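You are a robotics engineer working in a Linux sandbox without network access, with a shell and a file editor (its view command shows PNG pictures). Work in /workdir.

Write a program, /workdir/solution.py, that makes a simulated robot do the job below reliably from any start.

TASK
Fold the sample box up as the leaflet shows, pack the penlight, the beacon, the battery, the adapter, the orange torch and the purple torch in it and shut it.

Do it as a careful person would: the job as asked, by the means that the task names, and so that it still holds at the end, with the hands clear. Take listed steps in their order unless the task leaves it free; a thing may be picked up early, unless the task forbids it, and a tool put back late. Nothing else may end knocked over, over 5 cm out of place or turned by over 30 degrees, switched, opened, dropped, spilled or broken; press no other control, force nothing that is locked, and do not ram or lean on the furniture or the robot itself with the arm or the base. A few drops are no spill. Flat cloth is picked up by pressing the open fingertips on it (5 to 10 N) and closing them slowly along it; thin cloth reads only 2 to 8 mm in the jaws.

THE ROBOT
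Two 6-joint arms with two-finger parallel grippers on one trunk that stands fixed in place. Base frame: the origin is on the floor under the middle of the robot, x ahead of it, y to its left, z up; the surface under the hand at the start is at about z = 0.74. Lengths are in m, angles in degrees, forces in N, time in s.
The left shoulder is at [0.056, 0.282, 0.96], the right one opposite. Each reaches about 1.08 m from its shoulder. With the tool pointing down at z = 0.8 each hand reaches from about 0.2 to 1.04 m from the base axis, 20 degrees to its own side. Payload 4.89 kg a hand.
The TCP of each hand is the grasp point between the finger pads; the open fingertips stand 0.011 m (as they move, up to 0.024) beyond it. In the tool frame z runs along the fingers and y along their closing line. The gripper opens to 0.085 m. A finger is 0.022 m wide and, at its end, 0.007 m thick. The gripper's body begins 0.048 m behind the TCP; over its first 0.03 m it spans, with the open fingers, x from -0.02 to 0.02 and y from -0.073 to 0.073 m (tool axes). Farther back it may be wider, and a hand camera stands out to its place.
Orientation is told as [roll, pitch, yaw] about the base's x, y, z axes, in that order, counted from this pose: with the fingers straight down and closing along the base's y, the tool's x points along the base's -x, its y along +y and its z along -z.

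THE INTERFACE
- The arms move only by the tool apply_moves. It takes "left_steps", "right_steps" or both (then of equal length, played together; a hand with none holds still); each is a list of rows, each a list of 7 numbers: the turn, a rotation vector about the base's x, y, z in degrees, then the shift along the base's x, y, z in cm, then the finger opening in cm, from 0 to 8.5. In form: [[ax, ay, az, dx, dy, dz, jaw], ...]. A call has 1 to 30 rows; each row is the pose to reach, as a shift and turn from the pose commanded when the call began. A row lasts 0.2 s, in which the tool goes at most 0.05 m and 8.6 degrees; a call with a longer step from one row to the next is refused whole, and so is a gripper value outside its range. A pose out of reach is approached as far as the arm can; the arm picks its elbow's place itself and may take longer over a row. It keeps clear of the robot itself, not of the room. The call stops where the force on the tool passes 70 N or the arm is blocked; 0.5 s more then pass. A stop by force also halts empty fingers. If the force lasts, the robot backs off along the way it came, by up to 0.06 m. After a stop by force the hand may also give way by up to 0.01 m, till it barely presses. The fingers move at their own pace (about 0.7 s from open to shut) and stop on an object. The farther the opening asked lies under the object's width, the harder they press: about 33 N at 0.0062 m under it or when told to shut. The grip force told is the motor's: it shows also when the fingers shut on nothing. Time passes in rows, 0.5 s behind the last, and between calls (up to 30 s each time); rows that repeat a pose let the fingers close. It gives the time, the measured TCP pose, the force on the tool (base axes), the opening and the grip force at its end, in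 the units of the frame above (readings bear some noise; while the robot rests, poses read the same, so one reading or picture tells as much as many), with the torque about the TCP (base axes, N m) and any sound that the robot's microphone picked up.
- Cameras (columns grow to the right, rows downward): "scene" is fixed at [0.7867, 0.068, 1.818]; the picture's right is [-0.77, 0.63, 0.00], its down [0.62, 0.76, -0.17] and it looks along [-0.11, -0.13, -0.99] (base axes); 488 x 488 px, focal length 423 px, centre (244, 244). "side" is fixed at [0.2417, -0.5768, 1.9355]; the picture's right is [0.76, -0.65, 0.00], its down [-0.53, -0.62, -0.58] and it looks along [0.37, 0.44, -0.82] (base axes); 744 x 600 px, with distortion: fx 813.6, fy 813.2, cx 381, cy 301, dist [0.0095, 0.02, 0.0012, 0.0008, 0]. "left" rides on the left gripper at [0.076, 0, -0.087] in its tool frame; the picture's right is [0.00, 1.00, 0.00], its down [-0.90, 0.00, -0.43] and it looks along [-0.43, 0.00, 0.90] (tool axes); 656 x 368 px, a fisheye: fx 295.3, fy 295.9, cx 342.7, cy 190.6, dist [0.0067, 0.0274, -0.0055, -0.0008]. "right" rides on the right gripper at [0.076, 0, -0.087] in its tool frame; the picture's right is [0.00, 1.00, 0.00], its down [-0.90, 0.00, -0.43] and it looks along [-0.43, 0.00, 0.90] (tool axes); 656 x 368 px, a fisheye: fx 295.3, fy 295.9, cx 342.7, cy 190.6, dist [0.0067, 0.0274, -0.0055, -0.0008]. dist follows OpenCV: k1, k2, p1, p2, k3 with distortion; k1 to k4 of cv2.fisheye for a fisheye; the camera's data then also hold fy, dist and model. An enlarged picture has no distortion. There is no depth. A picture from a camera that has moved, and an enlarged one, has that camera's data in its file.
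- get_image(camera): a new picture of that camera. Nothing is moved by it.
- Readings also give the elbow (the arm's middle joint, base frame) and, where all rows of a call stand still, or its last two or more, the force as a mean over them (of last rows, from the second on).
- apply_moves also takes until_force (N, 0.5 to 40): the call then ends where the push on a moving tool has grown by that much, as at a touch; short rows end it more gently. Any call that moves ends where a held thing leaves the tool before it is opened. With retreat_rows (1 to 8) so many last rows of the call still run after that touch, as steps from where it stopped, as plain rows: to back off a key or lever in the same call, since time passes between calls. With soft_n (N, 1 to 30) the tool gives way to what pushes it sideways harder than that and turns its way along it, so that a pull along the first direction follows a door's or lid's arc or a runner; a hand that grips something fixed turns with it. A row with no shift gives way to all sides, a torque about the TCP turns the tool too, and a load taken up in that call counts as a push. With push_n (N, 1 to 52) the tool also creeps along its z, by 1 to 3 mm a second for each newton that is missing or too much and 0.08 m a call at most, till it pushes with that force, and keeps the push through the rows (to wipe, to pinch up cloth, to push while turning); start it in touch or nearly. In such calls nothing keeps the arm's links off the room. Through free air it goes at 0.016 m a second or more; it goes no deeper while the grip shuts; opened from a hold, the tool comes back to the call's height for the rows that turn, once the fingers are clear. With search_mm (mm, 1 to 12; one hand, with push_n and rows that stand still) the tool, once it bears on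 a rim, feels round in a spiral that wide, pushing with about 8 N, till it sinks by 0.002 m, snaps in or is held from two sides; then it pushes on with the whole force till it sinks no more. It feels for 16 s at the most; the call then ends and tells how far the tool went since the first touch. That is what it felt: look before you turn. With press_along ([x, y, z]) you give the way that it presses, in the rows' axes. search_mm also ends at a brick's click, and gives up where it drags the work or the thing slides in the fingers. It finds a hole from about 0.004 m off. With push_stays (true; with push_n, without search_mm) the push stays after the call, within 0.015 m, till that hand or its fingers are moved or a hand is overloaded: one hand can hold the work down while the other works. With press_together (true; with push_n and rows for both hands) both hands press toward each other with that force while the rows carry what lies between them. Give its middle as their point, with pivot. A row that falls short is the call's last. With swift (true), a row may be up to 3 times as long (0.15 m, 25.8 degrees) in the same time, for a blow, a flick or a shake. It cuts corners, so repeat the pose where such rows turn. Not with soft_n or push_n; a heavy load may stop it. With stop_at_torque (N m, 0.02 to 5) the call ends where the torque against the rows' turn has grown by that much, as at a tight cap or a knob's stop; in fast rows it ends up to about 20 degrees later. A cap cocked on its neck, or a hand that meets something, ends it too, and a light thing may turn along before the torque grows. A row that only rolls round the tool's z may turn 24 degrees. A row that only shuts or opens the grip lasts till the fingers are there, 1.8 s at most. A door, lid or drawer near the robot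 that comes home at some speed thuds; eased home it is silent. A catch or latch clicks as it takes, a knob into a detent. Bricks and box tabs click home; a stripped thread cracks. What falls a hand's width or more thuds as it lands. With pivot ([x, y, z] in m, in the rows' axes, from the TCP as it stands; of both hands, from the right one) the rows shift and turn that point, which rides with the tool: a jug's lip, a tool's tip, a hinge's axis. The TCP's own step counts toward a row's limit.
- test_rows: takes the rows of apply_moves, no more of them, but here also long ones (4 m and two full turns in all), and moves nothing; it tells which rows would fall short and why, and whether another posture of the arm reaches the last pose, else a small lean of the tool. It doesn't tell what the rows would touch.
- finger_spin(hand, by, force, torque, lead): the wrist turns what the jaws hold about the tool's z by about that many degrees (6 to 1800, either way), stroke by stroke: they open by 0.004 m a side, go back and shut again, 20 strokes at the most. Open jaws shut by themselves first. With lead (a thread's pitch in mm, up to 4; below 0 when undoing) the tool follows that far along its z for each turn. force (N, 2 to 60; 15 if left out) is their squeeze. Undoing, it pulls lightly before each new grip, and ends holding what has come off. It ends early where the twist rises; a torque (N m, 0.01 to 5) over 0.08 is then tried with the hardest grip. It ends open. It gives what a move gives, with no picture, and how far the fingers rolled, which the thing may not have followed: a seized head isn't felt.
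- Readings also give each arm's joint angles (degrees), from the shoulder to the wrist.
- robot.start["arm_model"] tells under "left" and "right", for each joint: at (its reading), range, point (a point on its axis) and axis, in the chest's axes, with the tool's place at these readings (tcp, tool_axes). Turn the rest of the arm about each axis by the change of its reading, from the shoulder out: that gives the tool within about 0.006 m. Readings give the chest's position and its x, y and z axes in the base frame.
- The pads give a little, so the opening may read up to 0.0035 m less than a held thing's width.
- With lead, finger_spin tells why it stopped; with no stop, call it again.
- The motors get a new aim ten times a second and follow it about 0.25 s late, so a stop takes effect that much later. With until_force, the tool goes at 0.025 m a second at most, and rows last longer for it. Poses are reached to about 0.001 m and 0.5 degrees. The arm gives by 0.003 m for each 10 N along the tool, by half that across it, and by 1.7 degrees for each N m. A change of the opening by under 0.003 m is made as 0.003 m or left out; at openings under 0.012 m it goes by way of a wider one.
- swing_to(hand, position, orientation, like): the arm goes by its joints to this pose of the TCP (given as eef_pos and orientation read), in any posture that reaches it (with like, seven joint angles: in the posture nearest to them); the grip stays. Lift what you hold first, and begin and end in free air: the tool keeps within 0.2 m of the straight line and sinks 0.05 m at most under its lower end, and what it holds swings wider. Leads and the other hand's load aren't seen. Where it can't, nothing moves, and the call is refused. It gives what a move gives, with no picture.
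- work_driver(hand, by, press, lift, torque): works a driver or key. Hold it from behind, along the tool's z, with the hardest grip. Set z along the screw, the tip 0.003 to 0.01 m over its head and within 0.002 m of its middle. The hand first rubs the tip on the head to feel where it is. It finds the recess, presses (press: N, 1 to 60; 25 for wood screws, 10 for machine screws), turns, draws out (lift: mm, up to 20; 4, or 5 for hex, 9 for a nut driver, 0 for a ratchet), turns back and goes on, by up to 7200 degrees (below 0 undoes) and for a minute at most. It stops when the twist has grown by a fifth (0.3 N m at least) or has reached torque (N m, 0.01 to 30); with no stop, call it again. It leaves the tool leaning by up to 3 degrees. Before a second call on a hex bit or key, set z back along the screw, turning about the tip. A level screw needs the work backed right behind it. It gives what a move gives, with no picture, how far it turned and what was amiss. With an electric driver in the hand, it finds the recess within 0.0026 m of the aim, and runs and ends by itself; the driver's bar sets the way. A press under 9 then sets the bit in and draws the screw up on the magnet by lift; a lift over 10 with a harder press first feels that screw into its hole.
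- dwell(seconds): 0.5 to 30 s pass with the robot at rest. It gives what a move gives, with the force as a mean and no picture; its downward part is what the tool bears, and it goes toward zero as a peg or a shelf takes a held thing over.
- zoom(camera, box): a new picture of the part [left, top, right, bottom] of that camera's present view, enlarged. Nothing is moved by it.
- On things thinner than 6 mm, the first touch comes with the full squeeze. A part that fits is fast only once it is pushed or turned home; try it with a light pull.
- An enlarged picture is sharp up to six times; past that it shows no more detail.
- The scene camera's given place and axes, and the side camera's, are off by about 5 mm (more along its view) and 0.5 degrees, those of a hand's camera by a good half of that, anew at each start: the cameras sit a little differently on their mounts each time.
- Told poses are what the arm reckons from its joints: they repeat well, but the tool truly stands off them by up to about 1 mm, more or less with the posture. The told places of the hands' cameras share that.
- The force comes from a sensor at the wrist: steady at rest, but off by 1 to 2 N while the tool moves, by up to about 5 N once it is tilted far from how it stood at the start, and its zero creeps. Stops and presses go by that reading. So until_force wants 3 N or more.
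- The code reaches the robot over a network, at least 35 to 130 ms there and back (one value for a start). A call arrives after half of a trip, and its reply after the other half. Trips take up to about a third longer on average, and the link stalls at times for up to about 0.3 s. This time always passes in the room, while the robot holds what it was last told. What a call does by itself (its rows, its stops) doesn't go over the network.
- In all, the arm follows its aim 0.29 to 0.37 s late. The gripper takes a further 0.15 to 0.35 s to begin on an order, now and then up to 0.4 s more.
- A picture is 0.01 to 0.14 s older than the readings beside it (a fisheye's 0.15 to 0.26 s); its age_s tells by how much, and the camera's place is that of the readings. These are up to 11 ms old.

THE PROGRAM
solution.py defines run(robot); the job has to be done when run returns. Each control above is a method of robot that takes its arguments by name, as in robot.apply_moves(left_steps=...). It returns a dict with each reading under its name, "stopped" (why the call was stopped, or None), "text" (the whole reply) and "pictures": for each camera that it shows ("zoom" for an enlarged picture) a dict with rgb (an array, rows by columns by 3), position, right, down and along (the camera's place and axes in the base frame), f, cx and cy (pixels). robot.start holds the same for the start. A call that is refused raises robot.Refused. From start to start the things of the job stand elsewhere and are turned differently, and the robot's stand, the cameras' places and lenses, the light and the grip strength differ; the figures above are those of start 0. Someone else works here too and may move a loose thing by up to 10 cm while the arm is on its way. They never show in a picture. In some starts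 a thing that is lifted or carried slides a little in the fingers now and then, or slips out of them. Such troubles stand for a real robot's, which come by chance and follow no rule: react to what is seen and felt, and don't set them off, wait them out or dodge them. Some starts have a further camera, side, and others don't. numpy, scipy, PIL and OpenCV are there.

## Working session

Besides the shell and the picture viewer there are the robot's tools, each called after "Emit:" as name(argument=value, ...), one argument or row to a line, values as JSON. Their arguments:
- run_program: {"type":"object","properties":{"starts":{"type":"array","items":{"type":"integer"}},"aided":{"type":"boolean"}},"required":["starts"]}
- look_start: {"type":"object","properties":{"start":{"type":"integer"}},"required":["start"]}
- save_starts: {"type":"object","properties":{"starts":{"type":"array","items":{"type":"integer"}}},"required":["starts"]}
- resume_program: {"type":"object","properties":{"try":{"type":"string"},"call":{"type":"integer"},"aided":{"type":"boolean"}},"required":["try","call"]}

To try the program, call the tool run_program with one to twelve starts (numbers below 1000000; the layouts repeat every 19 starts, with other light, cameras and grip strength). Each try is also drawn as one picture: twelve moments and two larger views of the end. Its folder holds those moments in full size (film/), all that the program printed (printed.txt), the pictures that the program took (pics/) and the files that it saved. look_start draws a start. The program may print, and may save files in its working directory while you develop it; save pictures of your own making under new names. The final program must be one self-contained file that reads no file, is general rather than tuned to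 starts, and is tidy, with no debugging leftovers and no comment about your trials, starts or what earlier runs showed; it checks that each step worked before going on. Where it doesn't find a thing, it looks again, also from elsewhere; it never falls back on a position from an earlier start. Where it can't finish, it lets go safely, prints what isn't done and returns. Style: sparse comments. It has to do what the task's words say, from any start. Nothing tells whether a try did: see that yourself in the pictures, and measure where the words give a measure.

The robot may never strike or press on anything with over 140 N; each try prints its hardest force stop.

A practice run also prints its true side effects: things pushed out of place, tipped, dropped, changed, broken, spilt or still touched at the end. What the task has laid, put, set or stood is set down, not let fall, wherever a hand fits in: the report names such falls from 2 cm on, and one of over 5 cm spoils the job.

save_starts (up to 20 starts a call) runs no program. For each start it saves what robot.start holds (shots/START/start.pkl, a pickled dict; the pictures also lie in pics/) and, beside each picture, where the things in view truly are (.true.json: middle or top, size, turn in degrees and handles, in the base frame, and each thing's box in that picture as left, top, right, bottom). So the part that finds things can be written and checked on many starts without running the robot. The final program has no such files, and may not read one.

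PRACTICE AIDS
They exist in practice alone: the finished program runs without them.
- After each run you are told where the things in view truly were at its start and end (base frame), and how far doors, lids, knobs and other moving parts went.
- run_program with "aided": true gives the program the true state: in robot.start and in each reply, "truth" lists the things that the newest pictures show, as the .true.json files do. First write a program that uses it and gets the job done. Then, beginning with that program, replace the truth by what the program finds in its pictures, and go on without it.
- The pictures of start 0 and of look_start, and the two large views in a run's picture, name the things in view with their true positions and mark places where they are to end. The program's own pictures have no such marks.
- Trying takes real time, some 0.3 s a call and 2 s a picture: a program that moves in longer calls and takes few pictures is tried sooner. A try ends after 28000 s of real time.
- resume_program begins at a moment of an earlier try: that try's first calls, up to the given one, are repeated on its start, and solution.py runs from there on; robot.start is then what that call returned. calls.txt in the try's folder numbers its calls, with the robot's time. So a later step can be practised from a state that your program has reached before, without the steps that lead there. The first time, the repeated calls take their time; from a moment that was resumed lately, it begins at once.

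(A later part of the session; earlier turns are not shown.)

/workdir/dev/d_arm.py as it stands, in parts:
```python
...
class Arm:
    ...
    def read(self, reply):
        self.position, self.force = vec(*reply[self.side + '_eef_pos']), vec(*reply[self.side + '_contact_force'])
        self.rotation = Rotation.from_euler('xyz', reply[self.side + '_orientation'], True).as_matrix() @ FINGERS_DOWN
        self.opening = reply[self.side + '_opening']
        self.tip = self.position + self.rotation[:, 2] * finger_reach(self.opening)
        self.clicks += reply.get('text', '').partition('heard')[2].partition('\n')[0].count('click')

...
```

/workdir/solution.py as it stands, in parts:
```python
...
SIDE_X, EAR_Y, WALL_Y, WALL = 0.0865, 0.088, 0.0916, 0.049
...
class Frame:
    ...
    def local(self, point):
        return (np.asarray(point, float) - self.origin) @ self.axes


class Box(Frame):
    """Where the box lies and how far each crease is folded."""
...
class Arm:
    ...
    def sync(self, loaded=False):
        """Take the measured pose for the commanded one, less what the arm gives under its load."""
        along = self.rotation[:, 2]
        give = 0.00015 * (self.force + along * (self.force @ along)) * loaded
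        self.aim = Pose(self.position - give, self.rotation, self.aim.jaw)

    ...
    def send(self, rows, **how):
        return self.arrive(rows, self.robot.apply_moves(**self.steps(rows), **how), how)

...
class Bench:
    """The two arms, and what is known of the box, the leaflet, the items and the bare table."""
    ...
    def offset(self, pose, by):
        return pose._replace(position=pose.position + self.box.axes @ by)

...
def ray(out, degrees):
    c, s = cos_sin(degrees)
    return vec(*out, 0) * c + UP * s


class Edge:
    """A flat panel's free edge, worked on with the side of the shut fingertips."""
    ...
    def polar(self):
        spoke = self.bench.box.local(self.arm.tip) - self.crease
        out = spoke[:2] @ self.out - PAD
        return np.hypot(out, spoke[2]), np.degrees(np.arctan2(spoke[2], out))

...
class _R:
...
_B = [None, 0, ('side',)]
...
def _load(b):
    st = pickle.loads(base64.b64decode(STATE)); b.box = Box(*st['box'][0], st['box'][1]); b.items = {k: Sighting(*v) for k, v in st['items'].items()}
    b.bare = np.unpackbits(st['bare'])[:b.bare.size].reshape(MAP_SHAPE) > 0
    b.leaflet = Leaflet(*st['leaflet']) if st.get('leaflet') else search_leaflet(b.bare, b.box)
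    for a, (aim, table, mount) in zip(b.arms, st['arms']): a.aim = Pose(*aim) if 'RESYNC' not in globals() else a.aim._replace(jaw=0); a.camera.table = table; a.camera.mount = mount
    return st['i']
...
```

```bash
cd /workdir/dev; cat z_dbg.py build.py lg.py br.py; python3 lg.py 057_start29 2 2 | head -120
```

```text
# ---------------- development hooks ----------------
import base64, pickle, time, traceback
np.set_printoptions(precision=1, suppress=True, linewidth=220)
class _R:
    def __init__(s, r): s._r, s.calls, s.T, s.fresh, s.t = r, BASE_CALLS, {}, set(), 0; s._note(r.start)
    def _note(s, r):
        s.t = r.get('time', s.t)
        if 'left_contact_force' in r: s.last = r
        if r.get('truth'): s.fresh = set()
        for t in r.get('truth') or []:
            n = t['name'].replace('sample box ', '')
            if n == 'torch' and n in s.fresh and s.T[n]['centre'] != t['centre']: n = 'torch2'
            s.T[n] = t; s.fresh.add(n)
    def __getattr__(s, n):
        f = getattr(s._r, n)
        if n in ('start', 'Refused'): return f
        def g(**k):
            s.calls += 1; r = f(**k); s._note(r)
            st = r.get('stopped')
            if st and 'as was asked' not in st: P('STOP', st[:150], *[_B[0].box.local(r[h + '_eef_pos']) * 1e3 for h in HANDS if h in st and _B[0].box])
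            for l in r.get('text', '').split('\n'):
                if 'heard' in l or 'short' in l: P(l[:150])
            return r
        return g
_B = [None, 0, ('side',)]
FINE = (8,)
def P(*a, lvl=0):
    line = f'[{_B[0].robot.calls} {_B[0].robot.t:.0f}s] ' + ' '.join(map(str, a))
    with open('log.txt', 'a') as f: f.write(line + '\n')
def _short(n): return ''.join(w[0] for w in n.split()) if ' ' in n else n
def _true_folds(b):
    r = b.robot; near, far = ('left', 'right')[::b.box.handed]
    m = lambda n: n.replace(near, 'near').replace(far, 'far').replace('lid wing', 'wing').replace('lid flap', 'flap').replace('wall top', 'top').replace(' wall', '')
    return {m(n): r.T[n]['now'] for n in r.fresh if 'now' in r.T[n]}
def _wrap(owner, name, after):
    f = owner[name] if isinstance(owner, dict) else getattr(owner, name)
    def g(*a, **k):
        out = f(*a, **k); after(out, *a, **k); return out
    owner.__setitem__(name, g) if isinstance(owner, dict) else setattr(owner, name, g)
def _located(out, b, *a, **k):
    r = b.robot; t = _true_folds(b); e = ''
    if 'sample box' in r.fresh: e = f"err {(b.box.pose[:2] - r.T['sample box']['centre'][:2]) @ b.box.axes[:2, :2] * 1e3}"
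    P('locate', b.box.pose * (1e3, 1e3, 1), e, 'm%d c%d' % fit_box.info[:2], *[f"{_short(n)}={b.box.folds.get(n, 0):.0f}/{t.get(n, np.nan):.0f}" for n in PANELS if b.box.folds.get(n, 0) not in (0, 90) or abs(t.get(n, b.box.folds.get(n, 0)) - b.box.folds.get(n, 0)) > 2])
_wrap(Bench, 'locate', _located)
_wrap(globals(), 'fit_box', lambda out, *a, **k: setattr(fit_box, 'info', fit_box.info) or (out is None and P('nofit', *fit_box.info[:3])))
def _moved(out, arm, rows, **how):
    b = _B[0]
    o = np.array(b.robot.last[b.other(arm).side + '_contact_force'])
    if b.box is not None and (VERBOSE or np.linalg.norm(arm.force) > 12 and 'push_n' not in how):
        P('  mv', arm.side[0], len(rows), 'tip', b.box.local(arm.tip) * 1e3, 'f', arm.force @ b.box.axes, 'j%.0f' % (arm.opening * 1e3), *how, *(['o', o @ b.box.axes] if np.linalg.norm(o) > 8 else []), lvl=1)
_wrap(Arm, 'send', _moved)
_send = Arm.send
def _fine(arm, rows, **how):
    b = _B[0]
    if VERBOSE < 2 or how or _B[1] not in FINE or np.linalg.norm(rows[0].position - rows[min(1, len(rows) - 1)].position) > 0.0085: return _send(arm, rows, **how)
    for i in range(0, len(rows), 4):
        st = _send(arm, rows[i:i + 4])
        b.robot.get_image(camera='scene'); t = _true_folds(b)
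        P('     ', *[f'{_short(n)}={v:.0f}' for n, v in sorted(t.items()) if abs(v) > 1], 'y=%.0f' % (1e3 * b.box.local(b.robot.T['sample box']['centre'])[1]))
        if st: return st
Arm.send = _fine
_together = move_together
def move_together(a, ra, c, rc):
    b = _B[0]; n = 2 if VERBOSE > 1 else 30
    for i in range(0, len(ra), n):
        _together(a, ra[i:i + n], c, rc[i:i + n]); _moved(None, a, ra); _moved(None, c, rc)
        if VERBOSE > 1:
            b.robot.get_image(camera='scene'); t = _true_folds(b); P('     ', *[f'{_short(n)}={v:.0f}' for n, v in sorted(t.items()) if abs(v) > 1], 'y=%.0f' % (1e3 * b.box.local(b.robot.T['sample box']['centre'])[1]))
_wrap(Edge, 'peel', lambda out, e, *a: P('peel edge %.1f end %.1f/%.0f' % (out * 1e3, (e.polar()[0] - e.length) * 1e3, e.polar()[1])))
def _found(out, b, name):
    r = b.robot; ts = [r.T[n] for n in r.fresh if n.rstrip('2') == name.split()[-1]]
    e = min(((out.centre - t['centre'][:2]) * 1e3 for t in ts), key=np.linalg.norm) if ts else ''
    P('found', name, out.centre * 1e3, 'err', e, 'size', measure_patch.sizes[out.slant] * 1e3, 'slant %.2f doubt %.1f' % (out.slant, out.doubt * 1e3))
_wrap(globals(), 'find_item', _found)
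_wrap(globals(), 'pick_up', lambda out, b, n, **k: P('picked', n, out[0].side, 'w%.1f' % (out[0].opening * 1e3)))
_wrap(globals(), 'set_down', lambda out, arm, pose, *a, **k: P('set', 'it', out, 'dz %.1f' % ((arm.position[2] - pose.position[2] - .06) * 1e3), 'w%.1f' % (arm.opening * 1e3)))
_wrap(globals(), 'relocate', lambda out, b, n, *a: out and P('relocated', n, b.items[n].centre * 1e3))
_wrap(globals(), 'free_place', lambda out, b, n, sh: out is None and P('NO PLACE', n))
_wrap(globals(), 'slide_blank', lambda out, b, s: P('slid', s * 1e3))
def _survey(out, b, arm):
    r = b.robot; n = r.calls
    cv2.imwrite(f'floor{n:03d}.png', out[1].astype(np.uint8) * 255)
    P('survey', ''.join(k[0] if k[0] in 'ao' else k[:2] for k in KINDS if k in out[0]), *[f"{n[:3]}{np.round(b.box.local(r.T[n]['centre']) * 1e3).astype(int)}" for n in sorted(r.fresh) if n.rstrip('2') in ('penlight', 'beacon', 'battery', 'adapter', 'torch') and max(abs(b.box.local(r.T[n]['centre'])[:2])) < 0.1 and _new(n, r.T[n]['centre'])])
_seen = {}
def _new(n, c):
    n = n.rstrip('2'); old = _seen.setdefault(n, []); new = all(np.linalg.norm(np.subtract(c, o)) > 0.004 for o in old); old.append(c); return new
_wrap(globals(), 'survey_box', _survey)
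_wrap(globals(), 'choose_slot', lambda out, n, *a: (max(abs(np.subtract(out, KINDS[n].slot))) > 0.003) and P('slot', n, np.multiply(out, (1e3, 1e3, 1))))
def _save(b, i):
    st = dict(i=i, calls=b.robot.calls, box=(tuple(b.box.pose), b.box.folds) if b.box else None, items={k: tuple(v) for k, v in b.items.items()}, bare=np.packbits(b.bare), leaflet=b.leaflet and tuple(b.leaflet.pose),
              arms=[(tuple(a.aim), a.camera.table, a.camera.mount) for a in b.arms])
    pickle.dump(st, open(f'state{i}.pkl', 'wb'))
def _load(b):
    st = pickle.loads(base64.b64decode(STATE)); b.box = Box(*st['box'][0], st['box'][1]); b.items = {k: Sighting(*v) for k, v in st['items'].items()}
    b.bare = np.unpackbits(st['bare'])[:b.bare.size].reshape(MAP_SHAPE) > 0
    b.leaflet = Leaflet(*st['leaflet']) if st.get('leaflet') else search_leaflet(b.bare, b.box)
    for a, (aim, table, mount) in zip(b.arms, st['arms']): a.aim = Pose(*aim) if 'RESYNC' not in globals() else a.aim._replace(jaw=0); a.camera.table = table; a.camera.mount = mount
    return st['i']
def _traced(step):
    def g(b):
        try: step(b)
        except Exception as error:
            P('FAILED', repr(error) if not isinstance(error, Failed) else error, [f'{f.name}:{f.lineno}' for f in traceback.extract_tb(error.__traceback__)][1:]); raise
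    return g
def run(robot):
    robot = _R(robot); b = _B[0] = Bench(robot); first = _load(b) if STATE else 0
    for i, (title, step, creases) in enumerate(STEPS[:LAST + 1]):
        if i < first: continue
        _save(b, i); P('==', i, title); _B[1] = i
        if 'RESYNC' in globals() and i == first:
            if i == 8: b.expect({name: 90 for name in PANELS if name != 'base'}); b.review(('lid', 'back'), or_else=SPRUNG_OPEN)
            else: b.review(creases)
        if not carry_out(b, _traced(step), creases): print('FAILED', title); return
        if i == 0: _located(None, b); P('mounts', [np.r_[a.camera.mount[:3] * 1e3, np.degrees(a.camera.mount[3:])] for a in b.arms], 'missing', [k for k in KINDS if k not in b.items])
    _save(b, LAST + 1); P('done'); print('done')
# build.py final | build.py dev [last=8] [verbose=0] [run step]
import sys, glob, base64, pickle, py_compile
a = sys.argv[1:] + [None] * 6
src = ''.join(open(f'/workdir/dev/{f}.py').read() for f in ('a_geo', 'b_vis', 'c_items', 'd_arm', 'e_bench', 'f_carry', 'f_pack', 'g_fold', 'h_run'))
if a[0] == 'final':
    src = ''.join(l for l in src.splitlines(True) if '#DBG' not in l)
else:
    state, calls = '', 0
    if a[3]:
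        d = sorted(glob.glob(f'/workdir/runs/{a[3]}*'))[0]; raw = open(f'{d}/state{a[4]}.pkl', 'rb').read(); state = base64.b64encode(raw).decode(); calls = pickle.loads(raw)['calls']
        if a[5]: calls = int(a[5]); src += '\nRESYNC = 1'
        print('resume', d.split('/')[-1], calls)
    src += f'\nLAST, VERBOSE, BASE_CALLS, STATE = {int(a[1] or 8)}, {int(a[2] or 0)}, {calls}, {state!r}\n' + open('/workdir/dev/z_dbg.py').read()
open('/workdir/solution.py', 'w').write(src); py_compile.compile('/workdir/solution.py', doraise=True); print(len(src.splitlines()), 'lines')
import sys, glob, os, re
# lg.py RUN|last[N] [steps with moves] [steps to show at all]
runs = sorted(glob.glob('/workdir/runs/*'))
a = sys.argv[1]
runs = runs[-int(a[4:] or 1):] if a.startswith('last') else glob.glob(f'/workdir/runs/{a}*')
fine = sys.argv[2] if len(sys.argv) > 2 else ''
only = sys.argv[3] if len(sys.argv) > 3 else '012345678'
for run in runs:
    print('#####', run.split('/')[-1]); step = ''; out = []; last = {}
    for l in open(run + '/log.txt'):
        l = re.sub(r' +', ' ', l.rstrip()).replace('[ ', '[')
        if ' == ' in l: step = l.split(' == ')[1][0]; l = l[:l.index(' == ') + 5]
        if 'held thing' in l and step not in '17': continue
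        detail = ' mv ' in l or re.match(r'\[\d+ \d+s\]( \w+=-?\d+)*$', l)
        if detail and step not in fine: continue
        if step not in only and 'FAILED' not in l and 'STOP' not in l: continue
        if detail and ' mv ' not in l:
            for k, v in re.findall(r'(\w+)=(-?\d+)', l):
                if last.get(k) != v: out[-1] += f' {k}={v}'; last[k] = v
            continue
        if 'locate' in l:
            def keep(m):
                k, a, b = m.groups(); old = last.get('L' + k); last['L' + k] = int(a)
                return m.group(0).replace('/nan', '') if old is None or abs(old - int(a)) > 3 or b != 'nan' and abs(int(a) - int(b)) > 4 else ''
            l = re.sub(r' (\w+)=(-?\d+)/(-?\w+)', keep, l)
        l = re.sub(r'stopped in row|; the commanded pose.*|\(the readings.*', '', l)
        out.append(l.replace(' mv ', ' ').replace('push_n press_along', 'push').replace(' j0', '')[:260])
    print('\n'.join(out))
import sys, glob, re
runs = sorted(glob.glob('/workdir/runs/*')); a = sys.argv[1]
runs = runs[-int(a[4:] or 1):] if a.startswith('last') else sorted(glob.glob(f'/workdir/runs/{a}*'))
for run in runs:
    out, step, last = [], '', {}
    for l in open(run + '/log.txt'):
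        l = re.sub(r' +', ' ', l.rstrip()).replace('[ ', '['); head, l = l.split('] ', 1); call = head[1:].split()[0]
        if l.startswith('== '): step = l[3]; out.append(f'|{step}@{call}' + (f'/{head.split()[1]}' if step in '278' else ''))
        elif l.startswith('FAILED'): out.append(f'\n  !!{call} ' + re.sub(r'stopped in row|\(the readings.*?one|the force on the tool passed its limit', '', l)[7:200] + '\n  ')
        elif l.startswith('STOP') and 'held thing' in l:
            m = re.search(r'\[(.*?)\]', l)
            if m and float(m[1].split()[2]) > 50 and step in '17' and not last.get('press'): out.append(f'SLIP{call}[{m[1]}]')
        elif l.startswith('locate'):
            vals = []
            for k, v, t in re.findall(r' (\w+)=(-?\d+)/(-?\w+)', l):
                want = {'2': ('ns', 'fs'), '3': ('ns', 'fs', 'nfe', 'ffe', 'nbe', 'fbe'), '5': ('nw', 'fw', 'flap'), '6': ('back',), '8': ('lid', 'back', 'flap')}.get(step, ())
                val = int(t) if t != 'nan' else int(v)
                if k in want and val > -10 and (k not in last or abs(last[k] - val) > 3): vals.append(f'{k}{val}'); last[k] = val
            m = re.search(r'err \[(.*?)\]', l)
            if m and max(abs(float(x)) for x in m[1].split()) > 2.5: vals.append(f'ERR[{m[1]}]')
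            out += vals
        elif l.startswith('mv'):
            if 'push_n' in l: last['press'] = 1
            elif 'until_force' in l: last['press'] = 0
        elif l.startswith('peel'):
            e, r = float(l.split()[2]), float(l.split()[4].split('/')[0])
            if abs(e) > 5 or r < -9: out.append(f'PEEL{call}({e},{r})')
        elif l.startswith('relocated'): out.append('mv:' + l.split()[1][:3])
        elif l.startswith('slid'): out.append(l.replace(' ', ''). replace('.', ' '))
        elif l.startswith('set') and ('False' in l or abs(float(re.search(r'dz (\S+)', l)[1])) > 3): out.append(f'{call}:' + l)
        elif l.startswith('survey'): out.append(re.sub(r'survey (\w*)', lambda m: 'S%d' % len(re.findall('pe|be|ba|a|o|pu', m[1])), l))
        elif l.startswith('found'):
            m = re.search(r'err \[(.*?)\]', l)
            if m and np_norm(m[1]) > 7 if (np_norm := lambda s: sum(float(x) ** 2 for x in s.split()) ** .5) else 0: out.append(f'FOUND{call} {l[6:9]}[{m[1]}]')
        elif l.startswith('heard'): out.append(l[7:].replace('click', 'c').replace(', ', ''))
        elif l.startswith(('slot', 'nofit', 'done')) or 'NO PLACE' in l: out.append(l[:60])
        elif l.startswith('mounts') and not l.endswith('[]'): out.append(l[l.index('missing'):])
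    print('#', run.split('/')[-1], ' '.join(out))
##### 057_start29
[88 152s] STOP  3 (right hand): the held thing left the tool
[94 159s] == 2
[95 163s] l 14 tip [-0.4 7.1 18.1] f [0.2 0.5 0.4] j30
[96 165s] l 6 tip [-0.2 7.5 9.9] f [0.8 0.1 1.4] j30 until_force
[97 167s] l 5 tip [0.6 7.5 8.9] f [-5.6 -0.8 41.2] j32 push
[98 168s] l 3 tip [0.6 7.5 9. ] f [-4.2 0.6 42.6] j32 push push_stays
[99 172s] r 8 tip [19.8 -122.4 140.8] f [-0.3 -0.6 0. ] o [-4.1 0.3 42.6]
[101 173s] locate [726.3 -48.4 -11.1] err [0.8 -2.3] m204 c1
[102 177s] r 10 tip [-150.3 -4.7 37.4] f [-0.4 -0.1 -0.1] o [-3.9 0.6 42.4]
[103 180s] r 7 tip [-150. -4.7 9.6] f [0.2 -0.5 0.1] until_force o [-3.7 0.2 42.3]
[104 182s] r 7 tip [-150.9 -4.8 0.8] f [-0.1 -1.5 1.5] until_force o [-3.5 0.5 42.4]
[105 183s] r 8 tip [-149.1 -5.1 0.8] f [0.6 -0.7 0.6] until_force o [-3.6 0.3 42.8]
[106 185s] r 5 tip [-146.4 -4.9 0.9] f [-6.9 -0.6 2.5] push o [-3.7 0.2 41.8]
[107 187s] r 5 tip [-145.7 -5.1 1. ] f [-19.8 -1.4 5.6] push o [-1.9 0.3 41.3]
[108 188s] STOP  3 (left hand): the force on the tool passed its limit at 70 N 
[108 188s] r 4 tip [-145. -4.7 1.1] f [-0.1 -0.4 0.3] push
[108 188s] FAILED the right arm stopped:  3 (left hand): the force on the tool passed its limit at 70 N 
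[110 191s] r 6 tip [-144.7 -4.9 70.6] f [0.1 0.1 -0.6]
[112 194s] l 6 tip [1. 40.1 70.5] f [0.5 0.1 -0.1] j29
[113 197s] l 14 tip [-20.7 400.3 240.4] f [0.2 -0.9 -0.1]
[114 202s] r 12 tip [-20. -299.8 180. ] f [-0.4 0.3 -0.5]
[118 204s] locate [730.6 -47.3 -10.8] err [0.6 -0.2] m938 c1
[119 208s] l 14 tip [-0.2 7.8 17.9] f [0.7 0.1 -0.3] j30
[120 210s] l 6 tip [-0. 7.9 9.7] f [0.4 0.5 1.2] j30 until_force
[121 212s] l 5 tip [0.7 8.1 8.9] f [-7. -0.1 41.3] j32 push
[122 214s] l 3 tip [0.3 8.1 8.9] f [-2.3 -0.6 41.2] j31 push push_stays
[123 218s] r 8 tip [19.7 -121. 140.2] f [-0.6 -0.2 -0.2] o [-4.1 -2. 42.8]
[125 219s] locate [730.5 -49. -10.8] err [0.8 -1.9] m209 c1
[126 222s] r 10 tip [-150.7 -5.1 36.9] f [-0.4 -0.3 0.1] o [-3.9 -1.6 42.5]
[127 225s] r 7 tip [-150.8 -5.5 9.9] f [-0.6 -0.1 0.3] until_force o [-4. -1.3 42.9]
[128 227s] r 7 tip [-150.3 -4.9 0.7] f [-0.6 -1.5 2.2] until_force o [-4.1 -1.6 43.2]
[129 228s] r 7 tip [-146.6 -5.4 0.6] f [-2. -1.9 1.3] until_force o [-4.1 -1.4 43. ]
[130 230s] r 5 tip [-146.6 -5.2 0.7] f [-7.3 0.4 1.8] push o [-3.6 -1.7 42.7]
[131 232s] r 5 tip [-146.1 -5.2 1.1] f [-19.6 0.3 4.3] push o [-2.3 -1.5 41.5]
[132 233s] STOP  3 (left hand): the force on the tool passed its limit at 70 N 
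[132 233s] r 4 tip [-145. -5.1 0.9] f [-0.6 0.2 -0.1] push
[132 233s] FAILED the right arm stopped:  3 (left hand): the force on the tool passed its limit at 70 N 
[134 237s] r 6 tip [-145.6 -4.5 70.6] f [-0.3 0. -0.5]
[136 240s] l 6 tip [0.2 42. 70.6] f [1. 0.6 -0.5] j29
[137 243s] l 14 tip [-20.7 400. 240.1] f [1. -0.5 -0.3]
[138 247s] r 12 tip [-19.4 -300.1 180. ] f [-0.1 0.5 -0.3]
[142 249s] locate [734.5 -47.2 -10.4] err [0.5 -0.1] m934 c2
[143 253s] l 8 tip [157.4 337.1 130.7] f [0.4 -0.5 -0.2] j58
[145 254s] found adapter [950. 263.7] err [9. 6.7] size [45.2 34.6] slant 0.37 doubt 0.0
[146 256s] l 5 tip [155.6 344.6 36. ] f [0.3 -0.3 0. ] j58
[147 258s] l 8 tip [155.6 344.9 5.4] f [0.7 -0.3 -0.2] j58 until_force
[148 260s] l 2 tip [155.6 344.8 3.2] f [0.6 0. 0.5] j34
[148 260s] picked adapter left w34.0
[149 263s] l 9 tip [152.7 348.5 33.8] f [0.7 -0.2 -0.7] j34
[150 265s] l 8 tip [152.8 348.6 3.2] f [-0.1 0.4 0.1] j34 until_force
[151 267s] l 2 tip [152.8 348.6 4. ] f [-0.2 0.2 0. ] j43
[152 269s] l 4 tip [152.4 348.5 64.1] f [0.7 -0.3 -0.3] j43
[152 269s] set it True dz -0.1 w42.8
[152 269s] relocated adapter [948. 268.]
[153 272s] l 14 tip [-19.6 400. 240.3] f [0.4 -0. -0.4]
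[157 274s] locate [734.7 -47.5 -10.4] err [0.8 -0.4] m932 c4
[158 279s] l 14 tip [0.7 8. 18. ] f [0.8 0.7 0.1] j30
[159 280s] l 6 tip [0.2 8. 9.6] f [0.9 0.4 1.4] j30 until_force
[160 283s] l 5 tip [1.4 8. 8.8] f [-6.9 0.4 41.1] j33 push
[161 284s] l 3 tip [1.1 8. 9. ] f [-3.1 -1.2 42.3] j32 push push_stays
[162 288s] r 8 tip [20. -123. 140.4] f [-0.4 -0.6 0.1] o [-3.5 -0.7 42.5]
[164 289s] locate [734.8 -48.9 -10.4] err [1.2 -1.7] m208 c2
[165 292s] r 10 tip [-150.6 -5.7 36.5] f [-0.3 -0.4 -0.1] o [-4.4 0.4 42.7]
[166 294s] r 7 tip [-150.5 -6.1 9.4] f [-0.3 -0.8 0.3] until_force o [-4.1 1. 42.4]
[167 296s] r 7 tip [-150.4 -5.5 0.8] f [-0.4 -1.2 1.5] until_force o [-4.4 0.7 42.5]
[168 297s] r 7 tip [-146.9 -5.8 0.6] f [-1.9 -1.6 0.8] until_force o [-4. 1.1 42.4]
[169 299s] r 5 tip [-146.8 -5.8 0.7] f [-8.8 -1. 2.5] push o [-3.5 0.6 42.1]
[170 301s] r 5 tip [-146.4 -5.7 0.8] f [-19.6 -3.5 4.7] push o [-1.9 0.9 41.4]
[171 302s] r 4 tip [-144.2 -5.9 10.4] f [-18. -1.5 -1.6] push o [-0.4 0. 40.8]
[172 304s] r 5 tip [-134.2 -5.8 31. ] f [-17.6 -2.7 6.1] push o [2.3 -0.4 39.8]
[173 305s] r 3 tip [-126.4 -5.8 39.2] f [-16.4 -4.2 11.8] push o [1.5 0.8 42.1]
[173 305s] peel edge -1.0 end -1.5/53
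[174 308s] r 11 tip [-148.4 -62.8 4.8] f [-0.7 -0.1 0.2] o [-0.1 1.2 43.2]
[175 313s] r 19 tip [-63.4 -61.9 20.5] f [-16. -3.8 18.7] o [1.6 0.9 41.8]
[177 326s] r 7 tip [-110.1 -61.4 35.3] f [0.2 0. -0.4] o [0.5 0.9 42.6]
[178 327s] r 3 tip [-110.7 -62.1 74.8] f [-0.4 0. -0.4] o [0.6 1.3 42.7]
[179 330s] r 12 tip [150.6 -5.1 36.7] f [-0.2 -0.3 0.2] o [-0.1 -0.2 43.5]
[180 332s] r 7 tip [151.4 -4.6 9.3] f [-0.2 0.2 0. ] until_force o [-0. 0.8 43. ]
[181 335s] r 7 tip [151.3 -4.6 0.8] f [0.1 -0.8 0.5] until_force o [-0.2 1.5 43.2]
[182 336s] r 7 tip [148.8 -4.6 0.9] f [0.7 -0.6 -0.4] until_force o [0.1 1. 42.8]
[183 338s] r 5 tip [148.7 -4.4 1. ] f [8.9 2. -0.3] push o [-0.2 1. 43.7]
[184 340s] r 5 tip [147.9 -5.1 1.1] f [20.5 3.3 1.1] push o [-2.8 0.6 42.9]
[185 341s] r 4 tip [145.4 -5.7 12.7] f [19.5 1.4 -0.6] push o [-3.5 0.4 42.7]
[186 343s] r 5 tip [136.5 -5.4 30.9] f [18.1 -0.9 6.4] push o [-4. 0.9 42.9]
[187 344s] r 3 tip [122.5 -4.8 33.9] f [6. -0.3 3.1] push o [-3.4 0.6 41.5]
[187 344s] peel edge 0.4 end -8.1/52
[188 347s] r 11 tip [150.4 -62.1 4.3] f [-0.5 0.3 0. ] o [-3.3 0.7 41.6]
[189 352s] r 19 tip [65.5 -62.3 22.7] f [12.3 -2.3 17.6] o [-3.3 0.4 42. ]
[191 365s] r 7 tip [109.4 -61.9 34.5] f [-0.5 0.1 -0.4] o [-3.3 0.8 41.8]
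[192 366s] r 3 tip [109.7 -62. 74.7] f [-0.5 -0.2 -1.1] o [-3.5 0.9 42. ]
[193 370s] r 14 tip [0.1 -100.3 129.3] f [-0.2 -0. -0.5] o [-3.3 1.1 41.7]
[195 371s] locate [736.4 -48.6 -10.5] err [-0.3 -1.6] m254 c2 ns=96/95 nfe=-43 nbe=-38/-41 fs=95/94 ffe=-42/-40 fbe=-38/-40
```

```bash
cd /workdir/runs; ls 057_start29 057_start29/film; sed -n 104,112p 057_start29/calls.txt | cut -c1-700; cd ../dev; python3 lg.py 057_start22 2 2 | sed -n 1,45p; python3 lg.py 052_start10 2 2 | sed -n 1,22p
```

```text
057_start29:
calls.txt
film
film.png
floor347.png
floor369.png
floor392.png
floor426.png
floor449.png
floor471.png
floor492.png
log.txt
pics
printed.txt
solution.py
state0.pkl
state1.pkl
state2.pkl
state3.pkl
state4.pkl
state5.pkl
state6.pkl
state7.pkl
state8.pkl
state9.pkl

057_start29/film:
00_0s.png
01_42s.png
02_84s.png
03_121s.png
04_177s.png
05_253s.png
06_324s.png
07_461s.png
08_641s.png
09_792s.png
10_928s.png
11_1036s.png
104 181.8 s apply_moves
105 183.0 s apply_moves
106 184.8 s apply_moves
107 186.6 s apply_moves
108 187.7 s apply_moves
109 188.8 s dwell
110 190.7 s apply_moves
111 191.8 s dwell
112 193.8 s apply_moves
##### 057_start22
[55 93s] == 2
[56 97s] l 13 tip [-0.2 8.1 17.9] f [-0.5 0.6 0.7] j30
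[57 98s] l 6 tip [0.2 8.4 8.2] f [-0. 0.4 1.9] j30 until_force
[58 101s] l 5 tip [1. 8.4 7.3] f [-4.8 3.8 40. ] j34 push
[59 102s] l 3 tip [0.7 8.4 7.2] f [-3.8 2.1 41.4] j34 push push_stays
[60 105s] r 8 tip [19.7 -121.8 140.5] f [-0.4 -0. 0. ] o [-3.5 1.9 41.4]
[62 106s] locate [706.3 -68.6 10. ] err [0.1 -0.6] m213 c4
[63 109s] r 10 tip [-151.2 -5.2 36.3] f [-0.4 -0. -0.5] o [-4. 1.1 41.3]
[64 112s] r 7 tip [-150.5 -4.7 9.5] f [-0.6 -0.3 0. ] until_force o [-3.9 1.6 41.3]
[65 113s] r 7 tip [-150.6 -5.8 0.7] f [0.4 0.5 1.9] until_force o [-4. 1.6 41.1]
[66 115s] r 7 tip [-150. -4.9 0.5] f [0.8 0.1 1.1] until_force o [-3.6 1.8 40.6]
[67 116s] r 5 tip [-146.7 -5.1 0.5] f [-6.9 0.4 4.4] push o [-3.6 1.4 41. ]
[68 118s] r 5 tip [-146.4 -5. 0.7] f [-20.5 -1.8 6.3] push o [-2.2 1.1 40.3]
[69 120s] r 4 tip [-143.3 -5.3 10.5] f [-14.2 -0.3 -2. ] push o [-0.5 1.3 39.4]
[70 121s] STOP  3 (left hand): the force on the tool passed its limit at 70 N 
[70 121s] r 5 tip [-140.7 -5.5 13.6] f [-0. -0.6 0.9] push
[70 121s] FAILED the right arm stopped:  3 (left hand): the force on the tool passed its limit at 70 N 
[72 124s] r 6 tip [-139.4 -4.1 84.3] f [-0.2 -0.7 -0.4]
[74 128s] l 6 tip [1.3 40.8 69.1] f [0.2 0.1 0.5] j30
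[75 131s] l 14 tip [-20.2 399.8 239.4] f [0.5 -0.3 0.3]
[76 134s] r 12 tip [-20.4 -300.7 179.8] f [0.2 0.5 -1.1]
[80 136s] locate [712. -66.4 10.5] err [1.1 0.4] m923 c1 ns=1 fs=-2
[81 141s] l 14 tip [-0.4 8. 17.9] f [0.3 0. 1. ] j30
[82 143s] l 6 tip [-0. 8.2 7.9] f [0.1 0.3 1.8] j30 until_force
[83 144s] l 5 tip [1.1 8.2 7.1] f [-5.2 4.4 40.4] j34 push
[84 146s] l 3 tip [0.4 8.4 7.2] f [-3. -0.2 42.4] j34 push push_stays
[85 149s] r 8 tip [19.7 -122.3 139.3] f [0.3 -0.2 -0.2] o [-3.6 1.6 42.7]
[87 150s] locate [711.8 -67.5 10.5] err [0.6 -0.6] m217 c3
[88 153s] r 10 tip [-151.1 -5.4 36. ] f [-0.5 0.2 0.2] o [-5.1 0.4 42.6]
[89 155s] r 7 tip [-151.5 -5.6 9.2] f [-0.4 -0. -0.8] until_force o [-5.3 0.6 43.1]
[90 157s] r 7 tip [-150.8 -6. 0.5] f [0.1 -1. 2.3] until_force o [-4.7 0.9 42.8]
[91 158s] r 7 tip [-149.8 -5.5 0.7] f [0.7 -0.4 0.8] until_force o [-4.6 1. 42.2]
[92 160s] r 5 tip [-146.8 -5.7 0.6] f [-7.4 0.5 2.8] push o [-4.2 0.6 42.3]
[93 162s] r 5 tip [-146.2 -5.8 0.6] f [-19.2 0.7 5.3] push o [-2.8 1.3 41.9]
[94 163s] r 4 tip [-144.1 -6. 10.5] f [-16.8 -0.5 -1.5] push o [-0.9 1.4 40.6]
[95 165s] r 5 tip [-134.9 -5.5 29.5] f [-18.4 -2.7 6. ] push o [0.5 1.3 40.3]
[96 166s] r 3 tip [-125. -5.8 40.1] f [-16.4 -2.5 11.3] push o [0.3 1.6 40.2]
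[96 166s] peel edge -1.3 end -1.6/55
[97 169s] r 11 tip [-149.5 -62.5 5. ] f [-0.6 0.2 -1. ] o [-0.3 1.7 41.1]
[98 174s] r 19 tip [-63.5 -61.6 20.4] f [-16.7 -0.2 18.4] o [-0.9 1.3 42.2]
[100 186s] r 7 tip [-110.1 -61.6 34.8] f [-0.2 -0.2 -0.1] o [-0.8 1.3 42.8]
[101 188s] r 3 tip [-110.1 -61.8 75.2] f [-0.3 -0.4 -0.3] o [-0.9 1.2 43.2]
[102 191s] r 12 tip [150.3 -5.2 36.7] f [-0.1 -0.1 -0.1] o [-1.5 1. 43.2]
[103 193s] r 7 tip [150.2 -4.8 9.5] f [-0.6 0.2 -0.4] until_force o [-1.4 1.2 43. ]
##### 052_start10
[100 187s] STOP  4 (right hand): the held thing left the tool
[107 196s] == 2
[108 201s] l 14 tip [-0.4 7.5 18.2] f [0.1 0. -0.2] j30
[109 203s] l 6 tip [-0.4 8.1 9. ] f [0.1 0.4 1.2] j30 until_force
[110 205s] l 5 tip [0.4 8.1 8.2] f [-12.2 1.4 43.1] j32 push
[111 206s] l 3 tip [-0.4 8.2 8.2] f [-2.8 -1.2 41.1] j31 push push_stays
[112 210s] r 8 tip [19.5 -122.1 140.2] f [-0.8 -0.2 -0.2] o [-3.7 -1.2 41.1]
[114 211s] locate [721.6 -53.9 -10.7] err [0.8 -0.8] m214 c2
[115 214s] r 10 tip [-150.6 -5.1 9.2] f [0.1 0.5 0. ] o [-3.8 -1. 40.9]
[116 216s] r 7 tip [-150.3 -5.4 1.2] f [-1.1 0.7 1.3] until_force o [-3.6 -1.3 40.8]
[117 218s] r 7 tip [-147. -5.6 1.2] f [-0.2 -1.4 1.8] until_force o [-3.5 -1.1 40.9]
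[118 219s] STOP  4 (left hand): the force on the tool passed its limit at 70 N 
[118 219s] r 5 tip [-144.4 -4.8 1.2] f [0.9 -0.4 2.1] push
[118 219s] FAILED the right arm stopped:  4 (left hand): the force on the tool passed its limit at 70 N 
[120 223s] r 6 tip [-145.3 -4.6 70.6] f [-0.5 0.3 -0.5]
[122 226s] l 6 tip [-0.3 41. 70. ] f [0.2 0. -0.5] j29
[123 230s] l 14 tip [-20. 399.9 240.2] f [0.1 -0.6 -0.2]
[124 233s] r 12 tip [-19.6 -300.1 180.7] f [-0.9 0.1 -0.3]
```

```bash
cd /workdir/runs; for r in 057_start29 057_start22 052_start10; do echo $r; cat $r/printed.txt | cut -c1-600; done; grep -h "limit at" */log.txt | cut -c1-260 | head -20; grep -l "limit at" */log.txt
```

```text
057_start29
Trouble: the right arm stopped: stopped in row 3 (left hand): the force on the tool passed its limit at 70 N (the readings are from after the stop); the commanded pose is now the measured one
Trouble: the right arm stopped: stopped in row 3 (left hand): the force on the tool passed its limit at 70 N (the readings are from after the stop); the commanded pose is now the measured one
done
057_start22
Trouble: the right arm stopped: stopped in row 3 (left hand): the force on the tool passed its limit at 70 N (the readings are from after the stop); the commanded pose is now the measured one
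done
052_start10
Trouble: the right arm stopped: stopped in row 4 (left hand): the force on the tool passed its limit at 70 N (the readings are from after the stop); the commanded pose is now the measured one
Traceback (most recent call last):
  File "solution.py", line 1439, in run
    if not carry_out(b, _traced(step), creases): print('FAILED', title); return
           ~~~~~~~~~^^^^^^^^^^^^^^^^^^^^^^^^^^^
  File "solution.py", line 1311, in carry_out
    bench.review(creases)
    ~~~~~~~~~~~~^^^^^^^^^
  File "solution.py", line 634, in review
    self.note(self.locate(*self.arms, unknown=unknown))
              ~~~~~~~~~~~^^^^^^^^^^^^^^^^^^^^^^^^^^^^^
  File "solution.py", line 1368, in g
    out = f(*a, **k); after(out, *a, **k); return out
  File "solution.py", line 618, in locate
    box = min((box.with_folds({name: angle}) for angle in (box.folds[name], *range(0, 101, 10))),
                                                           ~~~~~~~~~^^^^^^
KeyError: 'near side'
[103 252s] STOP stopped in row 21 (right hand): the force on the tool passed its limit at 73 N (the readings are from after the stop); the commanded pose is now the m
[103 252s] FAILED the right arm stopped: stopped in row 21 (right hand): the force on the tool passed its limit at 73 N (the readings are from after the stop); the commanded pose is now the measured one ['roll_front_wall:1039', 'move:497']
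[217 426s] STOP stopped in row 6 (right hand): the force on the tool passed its limit at 70 N (the readings are from after the stop); the commanded pose is now the me
[217 426s] FAILED the left arm stopped: stopped in row 6 (right hand): the force on the tool passed its limit at 70 N (the readings are from after the stop); the commanded pose is now the measured one ['raise_lid:1101', 'move:497']
[217 411s] STOP stopped in row 4 (right hand): the force on the tool passed its limit at 70 N (the readings are from after the stop); the commanded pose is now the me
[218 411s] FAILED the left arm stopped: stopped in row 4 (right hand): the force on the tool passed its limit at 70 N (the readings are from after the stop); the commanded pose is now the measured one ['raise_lid:1093', 'move:497']
[111 181s] STOP stopped in row 5 (right hand): the force on the tool passed its limit at 70 N (the readings are from after the stop); the commanded pose is now the me
[111 181s] FAILED the left arm stopped: stopped in row 5 (right hand): the force on the tool passed its limit at 70 N (the readings are from after the stop); the commanded pose is now the measured one ['fold_sides:979', 'fold_panels:964', 'fold:944', 'g:1244',
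[27 44s] STOP stopped in row 5 (left hand): the force on the tool passed its limit at 70 N (the readings are from after the stop); the commanded pose is now the mea
[27 44s] FAILED the right arm stopped: stopped in row 5 (left hand): the force on the tool passed its limit at 70 N (the readings are from after the stop); the commanded pose is now the measured one ['fold_sides:979', 'fold_panels:964', 'fold:944', 'g:1244', '
[206 445s] STOP stopped in row 7 (right hand): the force on the tool passed its limit at 70 N (the readings are from after the stop) (hand on the other arm); the comm
[206 445s] FAILED the left arm stopped: stopped in row 7 (right hand): the force on the tool passed its limit at 70 N (the readings are from after the stop) (hand on the other arm); the commanded pose is now the measured one ['crease_lid:1077', 'fold_panels:98
[426 851s] STOP stopped in row 11 (left hand): the force on the tool passed its limit at 83 N (the readings are from after the stop); the commanded pose is now the me [  5.6  59.5 168.9]
[426 851s] FAILED the left arm stopped: stopped in row 11 (left hand): the force on the tool passed its limit at 83 N (the readings are from after the stop); the commanded pose is now the measured one ['shut:1249', 'tuck_flap:1229', 'lower:1223', 'move:497']
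[445 885s] STOP stopped in row 9 (left hand): the force on the tool passed its limit at 86 N (the readings are from after the stop); the commanded pose is now the mea [  5.8  59.9 167.8]
[445 885s] FAILED the left arm stopped: stopped in row 9 (left hand): the force on the tool passed its limit at 86 N (the readings are from after the stop); the commanded pose is now the measured one ['shut:1249', 'tuck_flap:1229', 'lower:1223', 'move:497']
[464 920s] STOP stopped in row 9 (left hand): the force on the tool passed its limit at 82 N (the readings are from after the stop); the commanded pose is now the mea [  7.2  60.1 166.7]
[464 920s] FAILED the left arm stopped: stopped in row 9 (left hand): the force on the tool passed its limit at 82 N (the readings are from after the stop); the commanded pose is now the measured one ['shut:1249', 'tuck_flap:1229', 'lower:1223', 'move:497']
[118 219s] STOP stopped in row 4 (left hand): the force on the tool passed its limit at 70 N (the readings are from after the stop); the commanded pose is now the mea [ 0.7 20.1 29.3]
[118 219s] FAILED the right arm stopped: stopped in row 4 (left hand): the force on the tool passed its limit at 70 N (the readings are from after the stop); the commanded pose is now the measured one ['fold_sides:1074', 'fold_panels:1059', 'fold:1039', 'g:136
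038_start1/log.txt
043_start1/log.txt
044_start1/log.txt
048_start12/log.txt
048_start3/log.txt
049_start5/log.txt
050_start3/log.txt
052_start10/log.txt
057_start22/log.txt
057_start29/log.txt
```

```bash
cd /workdir/runs; for r in 052* 054* 055* 057*; do echo -n "$r "; python3 - "$r" <<'E'
import sys,re
L=open(sys.argv[1]+'/log.txt').read().split('\n')
s=[i for i,l in enumerate(L) if '== 2' in l]
if s:
    seg=L[s[0]:s[0]+16]
    h=[re.sub(r' +',' ',l) for l in seg if 'push_stays' in l]; lo=[re.sub(r' +',' ',l) for l in seg if 'locate' in l]
    print(h[0][h[0].index('mv')+3:h[0].index(' push')] if h else '', lo[0][lo[0].index('locate')+7:lo[0].index('err')] if lo else '', 'SPIKE' if any('limit at' in l for l in L) else '')
else: print()
E
done
```

```text
052_start0 l 3 tip [0.1 8.6 7.9] f [-2.8 1.6 41.7] j31 [750.1 -79.9 6.1]  
052_start10 l 3 tip [-0.4 8.2 8.2] f [-2.8 -1.2 41.1] j31 [721.6 -53.9 -10.7]  SPIKE
052_start13 l 3 tip [-0. 8.6 7.7] f [-2.4 -0.8 40.1] j32 [696.2 10.1 -17.6]  
052_start15 l 3 tip [0.8 8.4 8. ] f [-3.9 2.8 41. ] j33 [728.5 -68. 17.9]  
052_start4 l 3 tip [0.4 8.5 7.7] f [-2.8 1.9 42. ] j32 [644. -92.8 13.4]  
052_start5 l 3 tip [0.4 7.6 8. ] f [-3.9 -0.3 39.8] j32 [718.5 -12.5 -21.7]  
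052_start6 l 3 tip [0.6 7.7 7.8] f [-3. 3.7 40.9] j32 [ 719.4 -106.9 23.6]  
052_start9 l 3 tip [-0.1 7.5 8.1] f [-2.7 -2. 41.5] j32 [693.6 7.7 -6.8]  
054_start10 l 3 tip [0.7 7.4 8.2] f [-3.2 0.4 42.8] j32 [726.4 -55.7 -10.9]  
054_start11 l 3 tip [0.4 8.5 8.1] f [-3.4 1.7 42.3] j32 [ 608.7 -162.9 -1.3]  
054_start12 r 3 tip [0.6 7.5 7.4] f [-5.4 1.1 40.7] j33 [740.3 71.6 175.5]  
054_start14 l 3 tip [-0.1 7.8 8.1] f [-2.1 -0.1 42. ] j30 [ 636.5 -135.5 -0.9]  
054_start16 l 3 tip [0.5 7.7 7.9] f [-2.9 0.5 42.2] j32 [669.4 -97.1 21.1]  
054_start17 l 3 tip [-0.1 7.8 8. ] f [-1.8 -1.3 41. ] j31 [ 701.8 -135.6 15.5]  
054_start18 l 3 tip [0.2 7.8 8.3] f [-2.6 -0.1 40.9] j31 [734.1 -97.7 26.4]  
054_start2 l 3 tip [0.7 8.2 8.5] f [-2.7 -0.9 41.7] j32 [576.5 -89.1 -20.9]  
054_start5 
054_start7 l 3 tip [0.1 8. 7.3] f [-1.9 0.3 40.7] j32 [684.7 -39.3 20.5]  
054_start8 l 3 tip [0.6 8.3 8.2] f [-3.3 -0.5 42.4] j34 [ 585.4 -109.9 -9. ]  
055_start1 l 3 tip [0.1 8.3 8.1] f [-3.2 -0.1 41.2] j32 [ 619.6 -182.2 -4.8]  
055_start5 l 3 tip [-0.4 7.8 7.9] f [-3.5 -1.7 42.3] j31 [717.9 -6.1 -21.7]  
055_start8 l 3 tip [0.4 7.8 8.5] f [-2.7 -0.8 40.4] j32 [ 585.3 -109.8 -9. ]  
057_start19 l 3 tip [0.8 8.1 8.2] f [-3.7 0.9 41.8] j33 [743.8 -87.8 6. ]  
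057_start20 l 3 tip [0.3 7.8 7.9] f [-4.8 0.2 42.1] j34 [ 621.7 -182.9 -4.8]  
057_start21 l 3 tip [0.7 8.6 8.1] f [-4. -1.4 40.9] j32 [576.1 -89.4 -20.9]  
057_start22 l 3 tip [0.7 8.4 7.2] f [-3.8 2.1 41.4] j34 [706.3 -68.6 10. ]  SPIKE
057_start23 l 3 tip [0.3 8. 8.9] f [-2.8 0.4 41.3] j31 [644. -92.4 13.4]  
057_start24 l 3 tip [0.8 8. 7.9] f [-2.3 -0.5 41.6] j32 [720.1 -5.6 -21.2]  
057_start25 l 3 tip [-0. 7.9 7.8] f [-3. 1.2 41.6] j32 [ 720.3 -107. 23.8]  
057_start26 l 3 tip [0.6 8. 8.4] f [-1.9 -1.6 41.9] j31 [686. -39.8 20.4]  
057_start27 l 3 tip [0.1 8. 8.3] f [-3.7 0. 42. ] j31 [ 585.4 -109.6 -9. ]  
057_start28 l 3 tip [0.8 8.2 8.4] f [-4.7 0.2 43. ] j33 [695.1 7.6 -6.8]  
057_start29 l 3 tip [0.6 7.5 9. ] f [-4.2 0.6 42.6] j32 [726.3 -48.4 -11.1]  SPIKE
057_start30 l 3 tip [-0.4 7.7 7.9] f [-4. -0.7 40.4] j32 [ 611. -163.2 -1.3]  
```

```bash
cd /workdir/dev; cat x1.py | head -30; cat > x2.py <<'E'

def run(robot):
    robot = _R(robot); b = _B[0] = Bench(robot); _load(b); _B[1] = 2
    b.box = Box(0.7263, -0.0484, -11.1, {})
    arm, H = b.front, b.back
    arm.aim = arm.aim._replace(jaw=0); arm.sync(loaded=True)
    e = Edge(b, arm, 'near side', WALL, 0); axes = b.box.axes
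    def show():
        r = robot.last
        print(robot.calls, 'A', b.box.local(arm.tip) * 1e3, arm.force @ axes, 'H', b.box.local(r['left_eef_pos']) * 1e3, np.array(r['left_contact_force']) @ axes, r['left_ft_torque'], r['left_opening'], r['left_gripper_force'], r['stopped'] if 'stopped' in r else '')
    show()
    radius, angle = e.polar()
    for goal in (14,):
        turns = np.linspace(angle, goal, int(np.radians(abs(goal - angle)) * radius / 0.004) + 2)[1:]
        arc = [b.offset(arm.aim, (ray(e.out, a) - ray(e.out, angle)) * radius) for a in turns]
        st = arm.send(arc, push_n=21, press_along=(axes @ -ray(e.out, (angle + goal) / 2)).tolist()); show(); print(robot.last['text'])
E
python3 build.py dev 8 1 057_start29 2 107; cat x2.py >> ../solution.py
```

```text
np.set_printoptions(precision=1,suppress=True,linewidth=200)
def run(robot):
    L, R = arms = [Arm(robot, s) for s in HANDS]
    views = [View(robot.start['pictures'][a.side], a.camera) for a in arms]
    box = fit_box(views, search_box(views, {}), calibrate=True); print(box.pose * (1e3, 1e3, 1))
    at = lambda x, y, z, tool, jaw=0: tip_pose(box.world((x, y, z)), tool, jaw)
    for arm, y, z, yaw in ((L, .40, .22, 0), (R, -.30, .18, 0), (L, .25, .15, -90), (R, -.10, .15, 90)):
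        arm.move(at(-.02, y, z, box.tool(yaw)), rest=2); views.append(arm.look())
        box = fit_box(views, box, calibrate=True); print(box.pose * (1e3, 1e3, 1), fit_box.info[:4])
    print([np.r_[a.camera.mount[:3] * 1e3, np.degrees(a.camera.mount[3:])] for a in arms])
    L.move(at(-.02, .4, .22, box.tool(-60)))
    for force, jaw, d in ((8, .05, (-.02, 0)), (20, .05, (-.02, 0)), (8, .05, (0, .02)), (8, 0, (-.02, 0))):
        tool = box.tool(0)
        R.move(at(0, .03, .06, tool, jaw), at(0, .03, .015, tool, jaw)); R.touch(at(0, .03, -.004, tool, jaw)); print('touch', box.local(R.tip) * 1e3, R.force)
        R.press(force, -UP)
        R.press(force, -UP, *[R.aim._replace(position=R.aim.position + vec(*d, 0) * k / 4) for k in range(1, 5)]); print('drag', box.local(R.tip) * 1e3, R.force)
        R.withdraw(raised(R.aim, .03)); R.move(at(0, 0, .15, tool), rest=2)
        new = fit_box([R.look(), L.look()], box, reaches=(30, 16, 8, 4, 2.5)); print(force, jaw, d, (new.pose - box.pose) * (1e3, 1e3, 1)); box = new
    print(box.pose * (1e3, 1e3, 1))
resume 057_start29 107
1580 lines
```

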